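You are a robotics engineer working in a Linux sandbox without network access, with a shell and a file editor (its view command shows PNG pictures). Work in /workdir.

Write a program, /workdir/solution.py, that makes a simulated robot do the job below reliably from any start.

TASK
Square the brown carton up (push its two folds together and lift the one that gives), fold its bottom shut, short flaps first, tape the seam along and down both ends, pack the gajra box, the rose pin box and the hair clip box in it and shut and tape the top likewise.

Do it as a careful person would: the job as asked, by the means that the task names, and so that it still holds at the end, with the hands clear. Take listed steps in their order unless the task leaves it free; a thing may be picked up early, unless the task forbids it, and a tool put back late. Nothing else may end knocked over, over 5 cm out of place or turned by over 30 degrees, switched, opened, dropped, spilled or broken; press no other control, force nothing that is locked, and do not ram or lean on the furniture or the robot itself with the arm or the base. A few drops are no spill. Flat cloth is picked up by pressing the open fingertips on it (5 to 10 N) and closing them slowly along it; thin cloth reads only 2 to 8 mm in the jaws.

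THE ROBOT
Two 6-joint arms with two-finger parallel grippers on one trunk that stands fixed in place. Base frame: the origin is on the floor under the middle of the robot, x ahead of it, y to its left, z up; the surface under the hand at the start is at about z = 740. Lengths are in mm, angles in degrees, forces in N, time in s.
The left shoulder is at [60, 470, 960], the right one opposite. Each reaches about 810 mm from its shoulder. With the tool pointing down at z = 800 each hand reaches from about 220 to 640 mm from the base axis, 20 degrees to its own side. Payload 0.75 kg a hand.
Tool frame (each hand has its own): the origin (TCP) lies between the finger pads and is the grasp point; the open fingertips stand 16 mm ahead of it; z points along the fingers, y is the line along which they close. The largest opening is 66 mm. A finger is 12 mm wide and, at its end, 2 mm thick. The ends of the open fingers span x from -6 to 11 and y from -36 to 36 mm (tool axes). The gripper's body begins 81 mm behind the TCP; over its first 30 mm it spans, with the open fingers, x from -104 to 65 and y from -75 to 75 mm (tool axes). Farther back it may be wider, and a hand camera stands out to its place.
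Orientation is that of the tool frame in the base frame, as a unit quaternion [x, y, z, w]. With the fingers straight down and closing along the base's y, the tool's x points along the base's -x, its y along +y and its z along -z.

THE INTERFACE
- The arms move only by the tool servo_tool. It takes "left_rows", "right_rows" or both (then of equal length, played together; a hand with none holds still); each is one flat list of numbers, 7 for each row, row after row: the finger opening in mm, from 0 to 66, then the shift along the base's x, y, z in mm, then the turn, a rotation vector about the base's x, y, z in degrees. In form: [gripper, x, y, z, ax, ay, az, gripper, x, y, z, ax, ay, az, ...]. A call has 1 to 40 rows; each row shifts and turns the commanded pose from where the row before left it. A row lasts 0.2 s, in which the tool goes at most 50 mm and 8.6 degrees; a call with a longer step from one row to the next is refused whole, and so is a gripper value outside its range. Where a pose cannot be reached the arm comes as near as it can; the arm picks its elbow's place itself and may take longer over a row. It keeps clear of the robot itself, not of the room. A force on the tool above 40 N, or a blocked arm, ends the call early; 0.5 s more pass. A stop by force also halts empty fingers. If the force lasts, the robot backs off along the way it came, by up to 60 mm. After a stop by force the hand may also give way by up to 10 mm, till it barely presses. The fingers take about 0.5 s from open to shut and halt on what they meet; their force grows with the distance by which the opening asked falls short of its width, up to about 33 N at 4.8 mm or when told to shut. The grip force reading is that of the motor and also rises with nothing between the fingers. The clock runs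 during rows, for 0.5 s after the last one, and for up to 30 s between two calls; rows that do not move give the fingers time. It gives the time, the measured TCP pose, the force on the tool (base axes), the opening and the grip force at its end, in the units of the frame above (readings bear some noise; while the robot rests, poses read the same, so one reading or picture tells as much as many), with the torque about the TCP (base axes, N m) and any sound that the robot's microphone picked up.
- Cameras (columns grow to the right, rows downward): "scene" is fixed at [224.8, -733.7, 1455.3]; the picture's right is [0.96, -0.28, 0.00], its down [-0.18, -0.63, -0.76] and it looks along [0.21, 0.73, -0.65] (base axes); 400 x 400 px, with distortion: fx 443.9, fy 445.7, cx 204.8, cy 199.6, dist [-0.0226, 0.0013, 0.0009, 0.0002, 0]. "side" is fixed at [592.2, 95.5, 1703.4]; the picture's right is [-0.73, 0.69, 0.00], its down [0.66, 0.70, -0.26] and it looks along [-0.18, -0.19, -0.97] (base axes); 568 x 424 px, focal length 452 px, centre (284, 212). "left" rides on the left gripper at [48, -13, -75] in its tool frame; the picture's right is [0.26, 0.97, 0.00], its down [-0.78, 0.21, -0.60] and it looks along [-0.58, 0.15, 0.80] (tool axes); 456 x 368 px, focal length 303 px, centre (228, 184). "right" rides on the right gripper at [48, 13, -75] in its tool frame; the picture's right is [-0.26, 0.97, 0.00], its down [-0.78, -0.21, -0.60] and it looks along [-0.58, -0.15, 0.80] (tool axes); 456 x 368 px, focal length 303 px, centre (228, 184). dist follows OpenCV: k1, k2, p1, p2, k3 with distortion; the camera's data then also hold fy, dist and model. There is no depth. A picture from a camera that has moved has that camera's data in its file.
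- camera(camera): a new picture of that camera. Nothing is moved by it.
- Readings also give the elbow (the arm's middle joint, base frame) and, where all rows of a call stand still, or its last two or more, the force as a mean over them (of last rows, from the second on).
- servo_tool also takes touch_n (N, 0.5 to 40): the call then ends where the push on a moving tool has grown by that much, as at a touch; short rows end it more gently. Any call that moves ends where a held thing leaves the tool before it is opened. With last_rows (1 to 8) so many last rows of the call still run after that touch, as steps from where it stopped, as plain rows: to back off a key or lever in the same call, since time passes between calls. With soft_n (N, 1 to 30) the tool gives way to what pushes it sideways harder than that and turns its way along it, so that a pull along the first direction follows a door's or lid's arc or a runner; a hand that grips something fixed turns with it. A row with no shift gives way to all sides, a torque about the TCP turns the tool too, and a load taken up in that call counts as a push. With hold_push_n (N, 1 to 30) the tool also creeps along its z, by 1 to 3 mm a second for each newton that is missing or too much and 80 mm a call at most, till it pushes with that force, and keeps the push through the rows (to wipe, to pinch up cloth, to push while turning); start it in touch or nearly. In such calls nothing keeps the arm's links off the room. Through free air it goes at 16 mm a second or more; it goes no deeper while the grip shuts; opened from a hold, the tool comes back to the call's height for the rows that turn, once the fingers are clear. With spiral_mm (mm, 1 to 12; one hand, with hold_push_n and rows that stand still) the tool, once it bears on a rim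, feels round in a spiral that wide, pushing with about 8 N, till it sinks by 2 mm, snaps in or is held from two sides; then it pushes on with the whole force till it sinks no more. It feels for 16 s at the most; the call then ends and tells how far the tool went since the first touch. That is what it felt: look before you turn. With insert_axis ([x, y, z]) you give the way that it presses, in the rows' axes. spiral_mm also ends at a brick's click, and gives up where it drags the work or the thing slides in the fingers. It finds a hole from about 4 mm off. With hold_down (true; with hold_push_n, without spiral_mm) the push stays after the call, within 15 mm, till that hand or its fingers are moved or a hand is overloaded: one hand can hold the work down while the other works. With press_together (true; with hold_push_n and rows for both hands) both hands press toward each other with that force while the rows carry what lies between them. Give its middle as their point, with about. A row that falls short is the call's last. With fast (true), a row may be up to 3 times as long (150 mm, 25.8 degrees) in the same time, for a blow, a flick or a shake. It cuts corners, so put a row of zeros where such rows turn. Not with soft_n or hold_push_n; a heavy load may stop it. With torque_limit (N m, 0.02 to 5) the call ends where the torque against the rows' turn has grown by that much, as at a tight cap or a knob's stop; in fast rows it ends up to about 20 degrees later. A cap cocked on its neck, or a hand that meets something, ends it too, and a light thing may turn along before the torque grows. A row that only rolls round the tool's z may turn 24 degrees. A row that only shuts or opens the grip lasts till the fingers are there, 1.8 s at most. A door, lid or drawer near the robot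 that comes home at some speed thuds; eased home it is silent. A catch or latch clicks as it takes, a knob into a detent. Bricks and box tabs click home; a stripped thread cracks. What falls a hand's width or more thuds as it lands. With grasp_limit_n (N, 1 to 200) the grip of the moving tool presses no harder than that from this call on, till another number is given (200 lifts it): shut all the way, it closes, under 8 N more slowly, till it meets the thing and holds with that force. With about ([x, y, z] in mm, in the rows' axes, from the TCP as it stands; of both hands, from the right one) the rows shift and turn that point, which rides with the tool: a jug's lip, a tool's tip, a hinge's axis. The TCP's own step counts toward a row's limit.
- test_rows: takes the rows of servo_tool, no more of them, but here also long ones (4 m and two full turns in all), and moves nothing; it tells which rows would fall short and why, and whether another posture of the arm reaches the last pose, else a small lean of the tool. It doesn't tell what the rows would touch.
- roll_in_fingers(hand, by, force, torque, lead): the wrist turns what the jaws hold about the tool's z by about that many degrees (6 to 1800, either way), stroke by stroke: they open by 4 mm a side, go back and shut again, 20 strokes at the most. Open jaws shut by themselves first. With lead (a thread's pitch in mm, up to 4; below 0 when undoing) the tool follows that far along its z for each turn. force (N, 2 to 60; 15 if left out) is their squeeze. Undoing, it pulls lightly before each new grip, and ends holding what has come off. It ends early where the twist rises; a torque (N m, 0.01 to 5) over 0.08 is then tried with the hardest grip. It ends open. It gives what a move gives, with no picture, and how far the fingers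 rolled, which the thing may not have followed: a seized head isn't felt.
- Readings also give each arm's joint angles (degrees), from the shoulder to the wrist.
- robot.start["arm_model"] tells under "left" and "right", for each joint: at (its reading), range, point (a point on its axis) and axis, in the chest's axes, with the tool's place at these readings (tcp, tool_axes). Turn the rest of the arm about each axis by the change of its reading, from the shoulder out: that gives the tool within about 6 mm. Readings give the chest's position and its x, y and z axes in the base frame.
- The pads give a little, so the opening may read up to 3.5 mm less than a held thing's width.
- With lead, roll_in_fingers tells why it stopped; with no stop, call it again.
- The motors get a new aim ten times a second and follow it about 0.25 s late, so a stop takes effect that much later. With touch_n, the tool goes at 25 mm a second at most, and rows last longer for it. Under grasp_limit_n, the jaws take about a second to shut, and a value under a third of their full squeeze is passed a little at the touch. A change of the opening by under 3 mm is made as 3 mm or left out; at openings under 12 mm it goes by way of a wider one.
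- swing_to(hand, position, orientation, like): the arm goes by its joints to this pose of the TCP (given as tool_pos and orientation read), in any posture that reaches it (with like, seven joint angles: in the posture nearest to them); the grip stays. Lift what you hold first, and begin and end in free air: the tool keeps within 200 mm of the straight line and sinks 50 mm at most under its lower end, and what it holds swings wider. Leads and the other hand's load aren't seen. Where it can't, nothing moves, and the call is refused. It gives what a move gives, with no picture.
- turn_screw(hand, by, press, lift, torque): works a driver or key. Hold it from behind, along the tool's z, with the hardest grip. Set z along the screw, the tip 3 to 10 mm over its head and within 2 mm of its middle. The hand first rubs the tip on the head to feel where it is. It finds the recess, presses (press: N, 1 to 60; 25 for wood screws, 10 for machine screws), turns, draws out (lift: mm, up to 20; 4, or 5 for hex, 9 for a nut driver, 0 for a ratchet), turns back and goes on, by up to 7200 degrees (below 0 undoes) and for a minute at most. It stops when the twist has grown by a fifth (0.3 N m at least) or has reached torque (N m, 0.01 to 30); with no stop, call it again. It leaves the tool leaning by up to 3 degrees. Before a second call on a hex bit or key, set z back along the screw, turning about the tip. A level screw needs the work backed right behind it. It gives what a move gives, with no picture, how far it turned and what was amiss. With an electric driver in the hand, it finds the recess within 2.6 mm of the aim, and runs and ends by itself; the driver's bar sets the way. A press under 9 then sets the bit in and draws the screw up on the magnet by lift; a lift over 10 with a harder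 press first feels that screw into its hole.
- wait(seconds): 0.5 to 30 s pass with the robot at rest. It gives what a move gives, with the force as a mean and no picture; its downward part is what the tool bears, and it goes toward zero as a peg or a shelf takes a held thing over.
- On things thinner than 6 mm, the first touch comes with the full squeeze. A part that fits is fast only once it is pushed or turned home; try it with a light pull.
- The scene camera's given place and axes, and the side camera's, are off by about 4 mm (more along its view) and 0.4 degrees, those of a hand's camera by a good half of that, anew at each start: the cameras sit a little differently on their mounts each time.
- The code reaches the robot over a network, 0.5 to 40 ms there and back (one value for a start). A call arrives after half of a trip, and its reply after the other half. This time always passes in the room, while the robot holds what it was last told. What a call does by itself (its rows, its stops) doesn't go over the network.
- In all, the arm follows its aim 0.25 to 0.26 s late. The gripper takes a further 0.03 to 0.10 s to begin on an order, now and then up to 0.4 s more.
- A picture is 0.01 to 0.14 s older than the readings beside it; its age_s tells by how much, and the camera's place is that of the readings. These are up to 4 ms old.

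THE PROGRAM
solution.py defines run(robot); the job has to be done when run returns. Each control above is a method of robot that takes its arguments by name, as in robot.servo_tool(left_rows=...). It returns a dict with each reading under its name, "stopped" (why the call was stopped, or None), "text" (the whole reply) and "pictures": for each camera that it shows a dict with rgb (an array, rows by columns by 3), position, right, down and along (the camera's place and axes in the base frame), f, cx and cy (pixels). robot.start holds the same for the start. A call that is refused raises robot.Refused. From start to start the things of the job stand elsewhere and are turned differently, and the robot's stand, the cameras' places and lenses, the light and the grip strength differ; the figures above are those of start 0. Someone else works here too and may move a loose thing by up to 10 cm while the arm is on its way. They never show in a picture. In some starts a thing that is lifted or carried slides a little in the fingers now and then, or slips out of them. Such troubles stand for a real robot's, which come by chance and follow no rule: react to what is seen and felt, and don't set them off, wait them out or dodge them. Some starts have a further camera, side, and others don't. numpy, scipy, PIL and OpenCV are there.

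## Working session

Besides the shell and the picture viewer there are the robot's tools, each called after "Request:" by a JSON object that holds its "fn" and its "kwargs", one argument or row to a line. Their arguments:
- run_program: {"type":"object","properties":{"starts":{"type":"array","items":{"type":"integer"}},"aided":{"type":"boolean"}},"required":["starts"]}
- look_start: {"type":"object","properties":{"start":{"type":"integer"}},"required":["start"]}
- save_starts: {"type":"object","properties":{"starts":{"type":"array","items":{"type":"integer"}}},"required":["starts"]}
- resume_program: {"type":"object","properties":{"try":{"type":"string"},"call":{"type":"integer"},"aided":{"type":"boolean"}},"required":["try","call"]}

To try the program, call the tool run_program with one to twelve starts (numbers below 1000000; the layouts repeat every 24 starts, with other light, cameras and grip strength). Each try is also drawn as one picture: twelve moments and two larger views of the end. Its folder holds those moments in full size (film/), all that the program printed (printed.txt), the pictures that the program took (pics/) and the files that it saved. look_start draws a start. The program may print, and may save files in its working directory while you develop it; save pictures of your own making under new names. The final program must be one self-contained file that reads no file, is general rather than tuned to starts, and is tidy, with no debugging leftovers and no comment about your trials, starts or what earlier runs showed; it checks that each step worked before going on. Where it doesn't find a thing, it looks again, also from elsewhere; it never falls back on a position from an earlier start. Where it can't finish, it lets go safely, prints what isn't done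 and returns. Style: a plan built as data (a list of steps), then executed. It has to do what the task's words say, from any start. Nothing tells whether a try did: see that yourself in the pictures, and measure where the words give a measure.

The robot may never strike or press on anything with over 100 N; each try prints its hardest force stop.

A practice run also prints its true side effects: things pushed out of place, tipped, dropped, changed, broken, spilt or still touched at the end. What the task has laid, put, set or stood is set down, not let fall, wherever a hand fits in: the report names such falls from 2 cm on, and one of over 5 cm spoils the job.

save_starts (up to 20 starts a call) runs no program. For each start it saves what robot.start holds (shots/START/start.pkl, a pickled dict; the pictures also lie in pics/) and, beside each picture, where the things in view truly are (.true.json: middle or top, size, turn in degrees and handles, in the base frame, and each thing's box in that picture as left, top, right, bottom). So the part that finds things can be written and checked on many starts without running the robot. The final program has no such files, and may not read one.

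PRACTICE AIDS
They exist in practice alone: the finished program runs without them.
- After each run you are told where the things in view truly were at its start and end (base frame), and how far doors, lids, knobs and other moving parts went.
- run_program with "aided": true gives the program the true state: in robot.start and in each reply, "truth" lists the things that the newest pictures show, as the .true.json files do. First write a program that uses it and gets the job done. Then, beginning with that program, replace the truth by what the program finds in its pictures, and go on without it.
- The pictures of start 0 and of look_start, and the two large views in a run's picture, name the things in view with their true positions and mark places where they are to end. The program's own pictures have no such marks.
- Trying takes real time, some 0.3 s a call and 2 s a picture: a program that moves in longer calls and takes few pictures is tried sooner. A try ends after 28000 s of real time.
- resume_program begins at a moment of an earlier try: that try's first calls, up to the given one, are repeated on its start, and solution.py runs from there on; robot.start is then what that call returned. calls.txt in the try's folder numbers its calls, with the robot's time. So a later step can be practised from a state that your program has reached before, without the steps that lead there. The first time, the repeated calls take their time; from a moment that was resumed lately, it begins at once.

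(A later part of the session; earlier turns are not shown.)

```bash
cd /workdir && ls && wc -l src/*.py && cat src/job.py
```

```text
b.py
bak
core.py
crop.py
d1.py
dev.py
dry.py
dry2.py
dump.py
e1.py
e10.py
e10b.py
e11.py
e12.py
e12b.py
e13.py
e14.py
e15.py
e16.py
e17.py
e18.py
e19.py
e2.py
e20.py
e21.py
e22.py
e23.py
e24.py
e25.py
e26.py
e27.py
e28.py
e29.py
e3.py
e30.py
e31.py
e4.py
e5.py
e6.py
e7.py
e8.py
e9.py
ed.py
f2.py
flap.py
fric.py
fric2.py
g2.py
g3.py
gun.py
jl.py
last.sh
lay.py
lg.sh
lib0.py
log.txt
lv.sh
mk.sh
mont.py
pics
res.py
runs
sc2.py
sc3.py
sc4.py
sc5.py
sc6.py
scan.py
shots
sil.py
solution.py
src
start0
t1.py
t10.py
t11.py
t12.py
t13.py
t14.py
t15.py
t16.py
t17.py
t18.py
t19.py
t2.py
t20.py
t3.py
t4.py
t5.py
t6.py
t7.py
t8.py
t9.py
v
vis.py
x1.py
x2.py
x3.py
  300 src/core.py
  129 src/dev.py
  307 src/eyes.py
   10 src/head.py
  843 src/job.py
   84 src/moves.py
  189 src/shapes.py
 1862 total

# ---------------------------------------------------------------- the job

SEAM_YAW, FOLD_YAW = 162.0, 150.0
GUN_WEIGHT = Z * 3.3
# postures of the right arm that turn the gun nose down and pass the straight wrist
TURNING = [vec(5, -5, 92, 0, 70, 0), vec(5, -5, 92, 0, 22, 0), vec(5, -5, 92, 0, -22, 0), vec(10, -5, 90, -60, -26, 60)]


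class Job:
    def __init__(self, robot):
        self.rig = Rig(robot)
        self.eyes = Eyes(self.rig)
        self.carton = self.gun = self.leaflet = None
        self.boxes, self.packed, self.furniture, self.rests = {}, [], [], {}
        self.front = self.edge = self.gun_grip = self.gun_hold = None
        self.attempt = 0

    # ------------------------------------------------------------ moving

    def obstacles(self, *without):
        things = [self.carton, self.gun, self.leaflet, *self.boxes.values()]
        return self.furniture + [block for thing in things if thing and not any(thing is other for other in without)
                                 for block in thing.blocks()]

    def other_arm(self, hand):
        other = HANDS[hand == "left"]
        return arm_blocks(other, self.rig.q[other])

    def must(self, **move):
        if not self.rig.move(**move):
            raise Trouble(f"a move ended early ({self.rig.reading['stopped'] or 'out of reach'})")

    def glide(self, hand, stops, opening, push):
        """Takes a hand by its joints through these postures."""
        path = joint_path(hand, [self.rig.q[hand]] + stops)
        self.must(**{hand: [Way(*chain(hand, q)[:2], opening, push) for q in path]}, step=45, turn=8, rest=1, free=0.7)

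    def go(self, hand, way, without=(), load=None):
        """Takes a hand through free air to a waypoint, round what is known to be in the way."""
        opening = self.rig.goal[hand].grip if way.grip is None else way.grip
        if self.rig.q[hand][4] < 0:
            self.rig.swing(hand, self.rig.q[hand] * vec(1, 1, 1, 0, 0, 0) + vec(0, -20, 0, 0, 40, 0))
        first, last = self.rig.q[hand], joints(hand, way.tip, way.R)
        stops = route(hand, first, last, self.obstacles(*without) + self.other_arm(hand), opening, load)
        self.glide(hand, stops[1:], opening, way.push)

    def rest(self, *hands):
        for hand in hands or HANDS:
            if np.linalg.norm(self.rig.goal[hand].tip - self.rests[hand].tip) > 20:
                self.go(hand, self.rests[hand])

    def back_off(self, hand, distance, opening=None):
        self.rig.shift(hand, -self.rig.goal[hand].R[:, 2] * distance, opening, step=15)

    def pinch(self, hand):
        self.rig.grip(hand, 0)
        if not 1 < self.rig.width(hand) < 9:
            raise Trouble("the fingers did not get the card")

    def pick(self, hand, options, what, *without):
        found = choose(hand, options, self.obstacles(*without) + self.other_arm(hand))
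        if found is None:
            raise Trouble(f"the {hand} hand cannot get at {what}")
        return found

    # ------------------------------------------------------------ looking

    def find_box(self, name, views=None):
        views = views or self.eyes.views()
        found = self.eyes.search(views, [Box(0, 0, yaw, name, BOXES[name]) for yaw in (0, 45, 90, 135)],
                                 ((190, 800), (-480, 330)))
        if not found:
            raise Trouble(f"the {name} is not to be seen")
        self.boxes[name] = found
        return found

    def find_gun(self, views=None):
        views = views or self.eyes.views()
        guesses = [Gun(*(az(yaw) * along)[:2], yaw) for yaw in (-20, 20) for along in (-35, 60)]
        found = self.eyes.search(views, guesses, ((200, 700), (-690, -280)))
        if not found:
            raise Trouble("the tape gun is not to be seen")
        self.gun = found
        return found

    def find_carton(self, *keys, hands=()):
        """Fits the carton near where it should be."""
        views = self.eyes.views() + [self.eyes.view(hand) for hand in hands]
        found = self.eyes.refine(views, self.carton, ("x", "y", "yaw") + keys, 12)
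        if not found:
            raise Trouble("the carton is not where it should be")
        self.carton = found
        return found

    def take_stock(self, views):
        """Finds all things and the table's edges."""
        eyes = self.eyes
        self.leaflet = eyes.find_leaflet(views)
        self.carton = eyes.search(views, [Carton(0, 0, yaw) for yaw in (-120, -90, -60)], ((250, 560), (-420, 60)))
        if not self.carton:
            raise Trouble("the flat carton is not to be seen")
        self.carton.yaw = wrap(self.carton.yaw + 90, 180) - 90
        self.find_gun(views)
        leftmost = max(self.find_box(name, views).y for name in BOXES)
        self.edge = eyes.find_edge(views, 90, np.arange(leftmost + 20, 360, 2), np.arange(-760, -320, 5))
        self.front = -eyes.find_edge(views, 180, np.arange(-350, -170, 2), np.arange(20, 760, 5) - self.edge)
        self.furniture = [Block((self.front + 400, self.edge - 600, TABLE - 50), np.eye(3), (800, 1200, 100)),
                          Block((20, 0, 780), np.eye(3), (300, 1200, 100))]

    def survey(self):
        for hand in HANDS:
            self.rests[hand] = self.eyes.out_of_view(hand)
            self.go(hand, self.rests[hand])
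        self.take_stock(self.eyes.views())

    def look_round(self, hand, target):
        """Pictures of a place from four postures of an arm that differ as much as may be."""
        options, taken = [], [vec(55, 20, 70, 0, 90, 55)]
        for roll, tilt, turn in product(range(0, 360, 30), (0, 25, 50), (0, -35, 35)):
            R = leaning(rot(Z, turn) @ level(target - SHOULDER[hand]), tilt) @ rot(Z, roll)
            sight = R @ vec(-0.58, -0.15 * MIRROR[hand], 0.8)
            way = Way(target - sight * 330 - R @ vec(48, 13 * MIRROR[hand], -91), R, 66)
            q = joints(hand, way.tip, R)
            if way.tip[2] > 840 and sight[2] < -0.6 and abs(q[3]) < 125 and ease(hand, [way], self.obstacles()) > 18:
                options.append(q)
        for _ in range(4):
            taken.append(max(options, key=lambda q: min(np.linalg.norm((q - p) * vec(1, 1, 1, 1, 1.5, 0.5)) for p in taken)))
        views = []
        for q in sorted(taken[1:], key=lambda q: q[5]):
            self.go(hand, Way(*chain(hand, q)[:2], 66))
            self.rig.move(**{hand: self.rig.goal[hand]}, free=0.1)
            views.append(self.eyes.view(hand))
        self.rest(hand)
        return views

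    def calibrate(self):
        """The hands are not quite where they read, nor the cameras where they are said to be."""
        near = sorted(self.boxes.values(), key=lambda box: box.x)[:2]
        targets = {"left": (near[0].at() + near[1].at() + self.carton.at(-120)) / 3, "right": self.carton.at(-30)}
        close = [view for hand in HANDS for view in self.look_round(hand, targets[hand])]
        views, still = self.eyes.views(), []
        for thing in (self.carton, *self.boxes.values()):
            now = self.eyes.refine(views, thing)
            if now and now.apart(thing) < 8:
                still.append(now)
            elif thing is self.carton:
                self.eyes.first = []
                self.take_stock(views)
                raise Trouble("the carton was moved")
        self.eyes.calibrate(self.eyes.first + close + views, still)
        self.eyes.first = []
        self.take_stock(views)
        self.eyes.learn_background(views, self.carton)

    # ------------------------------------------------------------ where the work is done

    def squeeze_spot(self):
        x = min(max(420, self.front + 100), self.leaflet.x - 135)
        return Carton(x, min(self.gun.y + 305, self.edge - 385), -84)

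    def fold_spot(self, y=-165):
        y = min(max(y, self.gun.y + 265), self.edge - 275)
        return Carton(min(max(370, self.front + 105), self.leaflet.x - 160), y, FOLD_YAW, "bottom up", 90)

    def pack_spot(self):
        return replace(self.fold_spot(), y=max(self.gun.y + 190, -235), yaw=SEAM_YAW, stance="upright")

    def seam_spot(self):
        upright = self.carton.stance == "upright"
        x = min(max(376 if upright else 350, self.front + 108), self.leaflet.x - 172)
        return Carton(x, min(-25, self.edge - 185), SEAM_YAW - max(x - 365, 0) / 8, self.carton.stance if upright else "bottom up", 90)

    def work_area(self):
        flat, seam = self.squeeze_spot(), self.seam_spot()
        return [self.carton.block(0, 0, TABLE, (360, 250, 50)), flat.block(0, 0, TABLE, (360, 250, 50)),
                flat.block(-235, 0, TABLE, (140, 110, 50)), seam.block(0, 0, TABLE, (250, 190, 50))]

    # ------------------------------------------------------------ the small boxes

    def grips(self, box, depth=20):
        for turn, tilt, along, side in product((0, 180), (0, 15, 30, 42, -15), (0, -15), (0, -10, 10)):
            turned = replace(box, yaw=box.yaw + turn)
            way = box_grip(turned, tilt, along, side, depth)
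            yield (abs(tilt) / 8 + abs(along) / 4 + abs(side) / 2, [way.shifted(Z * 50, 66), way.shifted(0, 66)],
                   (turned, dict(tilt=tilt, along=along, side=side, depth=depth)))

    def pull_closer(self, box):
        """Drags a box that cannot be gripped where it lies toward the left shoulder."""
        top, others = box.at(z=TABLE + box.size[2]), self.obstacles(box)
        for hand in HANDS:
            options = []
            for heading, tilt in product(range(60, 200, 15), (30, 42)):
                moved = replace(box, x=box.x + 70 * cos(heading), y=box.y + 70 * sin(heading))
                way = Way(top, leaning(level(top - SHOULDER[hand]), tilt), 24, -Z * 6)
                ways = [way.shifted(Z * 40, 24), way, way.shifted(az(heading) * 70, 24, way.push + az(heading) * 2)]
                if self.is_free(moved, others[2:], 3):
                    options.append((abs(wrap(heading - azimuth(SHOULDER["left"] - top))) / 5, ways, ways))
            ways = choose(hand, options, others)
            if ways:
                self.go(hand, ways[0])
                self.must(**{hand: ways[1:] + [ways[2].shifted(Z * 50)]}, step=8)
                return self.rest(hand)
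        raise Trouble(f"neither hand gets at the {box.name}")

    def take_box(self, hand, name, choices):
        """Grips and lifts a box. Returns it, turned as the grip takes it, and the grip."""
        for attempt in range(5):
            box = self.find_box(name)
            found = choose(hand, choices(box), self.obstacles(box))
            if not found:
                self.pull_closer(box)
                continue
            turned, grip = found
            self.go(hand, box_grip(turned, **grip).shifted(Z * 45, 66))
            seen = self.eyes.close_look(hand, turned)
            if not seen:
                self.rest(hand)
                continue
            way = box_grip(seen, **grip)
            self.must(**{hand: [way.shifted(Z * 35), way]}, step=8, rest=1)
            self.rig.move(**{hand: way.shifted(0, 0)}, rest=7, options={"grasp_limit_n": 9})
            if abs(self.rig.width(hand) - box.size[1]) < 7:
                self.must(**{hand: way.shifted(Z * 55)}, step=10)
                return seen, {**grip, "side": 0}
            self.must(**{hand: [way.shifted(0, 66)] * 3 + [way.shifted(Z * 55)]}, step=10)
            self.rest(hand)
        raise Trouble(f"the {name} could not be gripped")

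    def load(self, box, grip):
        way = box_grip(box, **grip)
        return (box.corners() - way.tip) @ way.R

    def put_box(self, hand, box, grip):
        way = box_grip(box, **grip)
        self.go(hand, way.shifted(Z * 50), [self.boxes[box.name]], self.load(box, grip))
        self.must(**{hand: way.shifted(-Z)}, step=8, rest=1)
        self.release(hand, 66)
        self.must(**{hand: way.shifted(Z * 55)}, step=12)
        self.boxes[box.name] = box

    def release(self, hand, opening):
        self.rig.move(**{hand: self.rig.goal[hand].shifted(0, opening)}, rest=3, options={"grasp_limit_n": 200})

    def is_free(self, box, blocks, gap):
        rim = np.array([box.at(a * box.size[0] / 2, b * box.size[1] / 2, TABLE + 4)
                        for a in np.linspace(-1, 1, 7) for b in (-1, 1)])
        return (rim[:, 0].min() > self.front + 4 and rim[:, 1].max() < self.edge - 4
                and all(block.distance(rim).min() > gap for block in blocks))

    def parking(self, box, grip):
        """A place for a box at the table's left edge, out of the way of the work."""
        others = self.obstacles(self.boxes[box.name])[2:]
        area, options = self.work_area(), []
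        for x, inward, yaw in product(np.arange(30, 480, 10), (32, 40, 55, 70, 100, 130), range(0, 360, 30)):
            spot = replace(box, x=self.front + x, y=self.edge - inward, yaw=yaw)
            if self.is_free(spot, area, 0) and self.is_free(spot, others, 14):
                way = box_grip(spot, **grip)
                options.append((x / 20 + inward / 6, [way.shifted(Z * 50, 66), way.shifted(0, 66)], spot))
        return choose("left", options, self.obstacles(self.boxes[box.name]))

    def clear_table(self):
        """Moves the boxes that lie where the carton will be worked on, or out of reach."""
        for attempt in range(10):
            boxes = sorted(self.boxes.values(), key=lambda box: box.x)
            in_the_way = [box for box in boxes
                          if min(block.distance(box.corners()).min() for block in self.work_area()) < -4]
            far = [box for box in boxes if not choose("left", self.grips(box), self.obstacles(*boxes))]
            if in_the_way:
                box, grip = self.take_box("left", in_the_way[0].name, self.grips)
                self.put_box("left", self.parking(box, grip) or box, grip)
                self.rest("left")
            elif far:
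                self.pull_closer(far[0])
                self.find_box(far[0].name)
            else:
                return
        raise Trouble("there is no room for the boxes")

    # ------------------------------------------------------------ squaring up

    def slide_flat(self):
        """Drags the flat carton under both hands to where its folds can be reached."""
< truncated lines 392-676 >
...er over the seam, along and above its middle. Skew turns the gun about
        the vertical, and tilt raises the fingers by so much at most toward the level."""
        carton, t = self.carton, az(self.carton.yaw)
        G = rot(Z, skew) @ gun_axes(t, lean)
        G = rot(t, np.clip(np.degrees(np.arcsin((G @ self.gun_hold.R)[2, 2])) - 4, -tilt, 0)) @ G
        place = carton.at(along, aside, carton.hinge("left")[0][2] + CARD + height)
        return Way(place + G @ self.gun_hold.tip, G @ self.gun_hold.R, 0, GUN_WEIGHT)

    def aim_gun(self, find):
        """The gun pivots in the fingers, so where its roller is has to be seen."""
        for height in (45, 32, 32, 32):
            self.must(right=self.roller(-70, height, 15), step=12, turn=4, rest=1, free=0.7)
            expected = Nose(*self.carton.at(-70)[:2], self.carton.yaw, self.carton.hinge("left")[0][2] + CARD + height, 15)
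            nose = find(expected)
            if nose:
                G, (tip, R) = replace(nose, swing=nose.aside / 3.3).axes(), self.rig.pose("right")
                self.gun_hold = Way(G.T @ (tip - nose.at(0, nose.aside, nose.z)), G.T @ R, self.rig.width("right"))
                if height < 40 and max(abs(nose.aside), abs(nose.z - expected.z)) < 8:
                    return
        raise Trouble("the gun's roller does not get over the seam")

    def roll(self, *places, step=6, **pose):
        """Takes the roller through places given as along, height and lean. Returns how often tape unrolled."""
        before = self.rig.rips
        self.must(right=[self.roller(*place, **pose) for place in places], step=step, turn=4, rest=1)
        return self.rig.rips - before

    def roll_top(self, stations, aside):
        """Sets the roller down on the seam and rolls it through these places, keeping up the pressure."""
        def comfort(pose):
            ways = [self.roller(along, height, 12, **pose) for along in stations for height in (45, -10)]
            return min(margin("right", ways, self.rig.q["right"]), 5) - pose["skew"] / 12 - pose["tilt"] / 3

        pose = max((dict(aside=aside, skew=skew, tilt=tilt) for skew in (0, 6, 12) for tilt in (0, 4, 8, 12)), key=comfort)
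        self.roll((stations[0], 45, 12), step=14, **pose)
        height, rips = 4, 0
        for along in stations[:-1]:
            for attempt in range(5):
                rips += self.roll((along, height, 12), **pose)
                lack = 13 - self.rig.lag("right")[2]
                height = max(height - np.clip(lack, -4, 7), -22)
                if lack < 3:
                    break
        rips += self.roll((stations[-1], height, 12), **pose)
        self.roll((stations[-1], 45, 12), step=10, **pose)
        return rips

    def roll_wall(self, end, aside):
        """Sets the roller against a short wall and twists the hand until it presses hard enough for the tape to
        unroll; the gun gives way by prying the fingers open. Returns in how many places tape unrolled."""
        self.find_carton(hands=["left"])
        rig, offset, shut = self.rig, np.zeros(3), self.gun_hold.grip
        lean, tilt = (60, 30) if end > 0 else (-12, 0)
        approach = [(0, 60, 15), (end * 138, 40, max(lean, 0))]
        self.roll(*approach, step=12, aside=aside, tilt=tilt)
        twist = max(3.3 * (rig.width("right") - shut), 0)

        def twisted(along, height, offset=0):
            way = self.roller(end * along, height, lean, aside)
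            return Way(way.tip + offset, rot(np.cross(Z, az(self.carton.yaw)), end * twist) @ way.R, 0, GUN_WEIGHT)

        def press(height, tries):
            nonlocal twist, offset
            before, along = rig.rips, 114 + 4 * end
            for attempt in range(tries):
                self.must(right=twisted(along, height, offset), step=5, turn=3, rest=1)
                if rig.rips > before:
                    return True
                offset = np.clip(offset + 0.8 * (twisted(along, height).tip - rig.pose("right")[0]), -20, 20)
                twist += 3.5 * (rig.width("right") < shut + 5.5)
            return False

        self.must(right=twisted(138, -20), step=12, turn=4)
        done = press(-20, 9) and 1 + (press(-45, 2) or press(5, 4))
        self.roll((end * 138, -20, lean), aside=aside)
        self.roll(*approach[::-1], step=12, aside=aside, tilt=tilt)
        return done

    def until_taped(self, part, least, stroke):
        """Repeats a stroke, more to one side or the other, until the tape has unrolled often enough."""
        for aside in self.aside + vec(0, 18, -18, 36, -36):
            if stroke(aside) >= least:
                self.aside = aside
                return
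        raise Trouble(f"the tape does not stick to the {part}")

    def tack_seam(self):
        """Tapes a patch over the seam, so that the left hand can go over to holding the carton from the side."""
        rig = self.rig
        find = self.eyes.sight_along(self.carton)
        self.take_gun()
        self.gun_hold = Way(vec(-185, 33, -18), rot(Y, -8) @ DOWN @ HALF_TURN)
        ready = self.roller(-70, 60, 15)
        self.glide("right", [joints("right", ready.tip, ready.R, TURNING[3])], 0, GUN_WEIGHT)
        self.aim_gun(find)
        self.aside = 0
        self.until_taped("seam's far half", 4, lambda aside: self.roll_top((-8, -60, -120), aside))
        self.roll((-145, 55, -5), step=12)
        self.must(left=rig.goal["left"].shifted(Z * 50), step=12)
        self.rest("left")
        hinge, o = self.find_carton().hinge("left")
        hold = Way(hinge + Z * CARD - o * 16, leaning(-o, 52), 50)
        self.go("left", hold.shifted(Z * 35, 50))
        self.must(left=[hold, hold.shifted(0, 50, -Z * 6), hold.shifted(0, 50, -Z * 18)], step=4, rest=2)

    def tape_seam(self):
        self.find_carton(hands=["left"])
        self.until_taped("seam's near half", 6, lambda aside: self.roll_top((-42, 10, 60, 118), aside))
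        self.until_taped("far wall", 2, lambda aside: self.roll_wall(-1, aside))
        self.until_taped("near wall", 2, lambda aside: self.roll_wall(1, aside))

    def end_taping(self):
        self.must(left=self.rig.goal["left"].shifted(Z * 60 + self.carton.hinge("left")[1] * 30), step=12)
        self.put_gun()
        self.rest("left")

    # ------------------------------------------------------------ turning over and packing

    def push_aside(self):
        """Pushes the shut carton to the right, where both hands get at its long walls."""
        for attempt in range(4):
            carton = self.find_carton()
            distance = carton.y - self.fold_spot(-110).y
            if distance < 20:
                return
            o = carton.hinge("left")[1]
            way = Way(carton.at(z=850) + o * 78, leaning(-o, 50), 66)
            ways = [way.shifted(o * 25, 66), way.shifted(-Y * distance, 66)]
            self.go("left", ways[0])
            self.must(left=[way, ways[1], ways[1].shifted(o * 30)], step=6)
            self.carton.y -= distance
            self.rest("left")
        raise Trouble("the carton does not slide")

    def turn_over(self):
        """Clamps the long walls between both hands and rolls the carton over."""
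        carton, goal = self.find_carton(), self.fold_spot()
        o, middle, height = carton.hinge("left")[1], carton.at(z=829), 826
        shift = (goal.at() - carton.at()) * vec(1, 0, 0)
        best = (-np.inf, None)
        for way_round, rolls in product((1, -1), product((1, -1), repeat=2)):
            paths = {}
            for hand, side, roll in zip(HANDS, (1, -1), rolls):
                def at(gap, force, z, angle, f=0):
                    tip = (middle + shift * f + o * side * (WIDTH / 2 + CARD + gap)) * vec(1, 1, 0) + Z * z
                    return Way(tip, rot(o, angle * way_round) @ tool(-o * side, Z * roll), 22, -o * side * force)
                paths[hand] = ([at(22, 0, 829, 0), at(0, 8, 829, 0), at(0, 8, 865, 0)]
                               + [at(0, 8, 895, angle, angle / 180) for angle in range(20, 161, 20)]
                               + [at(0, 8, 865, 180, 1), at(0, 8, height, 180, 1), at(25, 0, height, 180, 1)])
            best = max(best, (min(margin(hand, paths[hand]) for hand in HANDS), paths), key=lambda option: option[0])
        paths = best[1]
        for hand in HANDS:
            self.go(hand, paths[hand][0])
        self.must(**{hand: path[1] for hand, path in paths.items()}, step=4, rest=3)
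        self.must(**{hand: path[2:-1] for hand, path in paths.items()}, step=8, turn=5, rest=2)
        self.must(**{hand: path[-1] for hand, path in paths.items()}, step=3, rest=1)
        self.carton = Carton(goal.x, carton.y, carton.yaw, "upright", 90)
        self.rest()
        self.find_carton()

    def bend_left_flap(self, tilts, stroke, leave):
        """Strokes the left flap with the left fingertips. The stroke and the way back are given outward and upward
        from the crease, the stroke with its push."""
        (hinge, o), options = self.carton.hinge("left"), []
        for turn, tilt in product((0, 15, 30, -15), tilts):
            R = leaning(rot(Z, turn) @ -o, tilt)
            ways = [Way(hinge + o * a + Z * b, R, 0, o * c + Z * d) for a, b, c, d in stroke]
            options.append((abs(turn) / 10 + abs(tilt - tilts[0]) / 5, ways, ways))
        ways = self.pick("left", options, "the long flap", self.carton)
        self.go("left", ways[0])
        self.must(left=ways[1:], step=5, rest=15)
        self.must(left=[Way(hinge + o * a + Z * b, ways[0].R) for a, b in leave], step=10)

    def open_flap(self):
        """Bends the left long flap outward to make room for the hand."""
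        self.find_carton()
        hold = self.hold_right_flap(self.pack_spot(), -8)
        self.bend_left_flap((35, 45, 25), ((-15, 95, 0, 0), (-25, 50, 0, 0), (5, 42, 2, 0), (30, 28, 2, -2),
                                           (42, 5, 0, -4), (42, -18, 0, -4)), ((42, 27), (42, 82)))
        self.carton.left = -60
        self.rest("left")
        self.carry(self.pack_spot(), hold)
        self.rest("right")
        self.find_carton("left")

    def raise_flap(self):
        """Pushes the left long flap back up against the folded short ones."""
        self.find_carton()
        hold = self.hold_right_flap(self.seam_spot(), 15)
        self.bend_left_flap((65, 55), ((110, -15, 0, 0), (52, -12, 0, 0), (50, 12, -1, 1), (35, 36, -2, 1),
                                       (5, 48, -3, 0), (-12, 48, -4, 0)), ((30, 48), (85, 55)))
        self.carton.left = -15
        self.rest("left")
        self.carry(self.seam_spot(), hold, 4)
        self.rest("right")
        self.find_carton("left")

    def hand_over(self, name):
        """The left hand sets a box down beside the carton, where the right one can grip it."""
        for attempt in range(4):
            box = self.find_box(name)
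            others = self.obstacles(box)
            if choose("right", self.packing_grips(box), others):
                return
            box, grip = self.take_box("left", name, self.grips)
            options = []
            for x, inside, yaw in product(np.arange(30, 200, 15), (15, 30, 45, 70), range(0, 360, 20)):
                y = SHOULDER["right"][1] + np.sqrt((597 - inside)**2 - (self.front + x - SHOULDER["right"][0])**2)
                spot = replace(box, x=self.front + x, y=y, yaw=yaw)
                if self.is_free(spot, others[2:], 12):
                    value = max(ease("right", [way.shifted(shift, 66) for shift in (X * 8, Y * 8, -Y * 12)], others)
                                for _, (_, way), _ in self.packing_grips(spot))
                    way = box_grip(spot, **grip)
                    options.append((2 * (24 - value), [way.shifted(Z * 50, 66), way.shifted(0, 66)], spot))
            self.put_box("left", choose("left", options, others) or box, grip)
            self.rest("left")
        raise Trouble(f"the {name} does not get to the right hand")

    def pack(self, name, slot):
        """Puts a box in crosswise. At the carton's ends the hand has to tilt."""
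        carton = self.find_carton()
        box, grip = self.take_box("right", name, self.packing_grips)
        t, o = az(carton.yaw), carton.hinge("left")[1]
        upright = box_grip(replace(box, x=carton.x, y=carton.y, yaw=azimuth(o), foot=TABLE + 2 * CARD), **grip)
        seat = Way(upright.tip + t * 57 * slot + Z * (10 * abs(slot) + 3) + o * ((WIDTH - box.size[0]) / 2 - 13),
                   rot(np.cross(Z, t), -25 * slot) @ upright.R)
        up = seat.R[:, 2] / seat.R[2, 2]
        ways = [seat.shifted(up * height + o * across)
                for height, across in ((185, 24), (145, 24), (105, 0), (50, 0), (30, 0), (15, 0), (0, 0))]
        self.go("right", ways[0], [self.boxes[name]], self.load(box, grip))
        self.must(right=ways[1:4], step=7, rest=1)
        for way in ways[4:]:
            self.must(right=way, step=6, rest=1)
            if self.rig.lag("right")[2] > 13:
                break
        self.release("right", min(box.size[1] + 12, 66))
        self.must(right=[way.shifted(0) for way in ways[3::-1]], step=12)
        self.packed.append(self.boxes.pop(name))
        self.rest("right")

    def packing_grips(self, box):
        for turn in (0, 180):
            turned, grip = replace(box, yaw=box.yaw + turn), dict(tilt=0, along=12, side=0, depth=15)
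            way = box_grip(turned, **grip)
            yield 0, [way.shifted(Z * 50, 66), way.shifted(0, 66)], (turned, grip)


PLAN = [
    ("look over the table", Job.survey),
    ("calibrate the hands and cameras", Job.calibrate),
    ("move the boxes out of the way", Job.clear_table),
    ("slide the flat carton into place", Job.slide_flat),
    ("push the folds together", Job.squeeze_open),
    ("stand the carton up", Job.stand_up),
    ("square the carton", Job.bend_square),
    ("fold the bottom's short flaps", Job.fold_short_flaps),
    ("shut the bottom's long flaps", Job.shut_long_flaps),
    ("tack the bottom's seam", Job.tack_seam),
    ("tape the bottom", Job.tape_seam),
    ("put the tape gun back", Job.end_taping),
    ("push the carton aside", Job.push_aside),
    ("turn the carton over", Job.turn_over),
    ("open a long flap wide", Job.open_flap),
    ("hand the gajra box over", Job.hand_over, "gajra box"),
    ("pack the gajra box", Job.pack, "gajra box", -1),
    ("hand the hair clip box over", Job.hand_over, "hair clip box"),
    ("pack the hair clip box", Job.pack, "hair clip box", 1),
    ("hand the rose pin box over", Job.hand_over, "rose pin box"),
    ("pack the rose pin box", Job.pack, "rose pin box", 0),
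    ("fold the top's short flaps", Job.fold_short_flaps),
    ("raise the long flap again", Job.raise_flap),
    ("shut the top's long flaps", Job.shut_long_flaps),
    ("tack the top's seam", Job.tack_seam),
    ("tape the top", Job.tape_seam),
    ("put the tape gun back", Job.end_taping),
]
```

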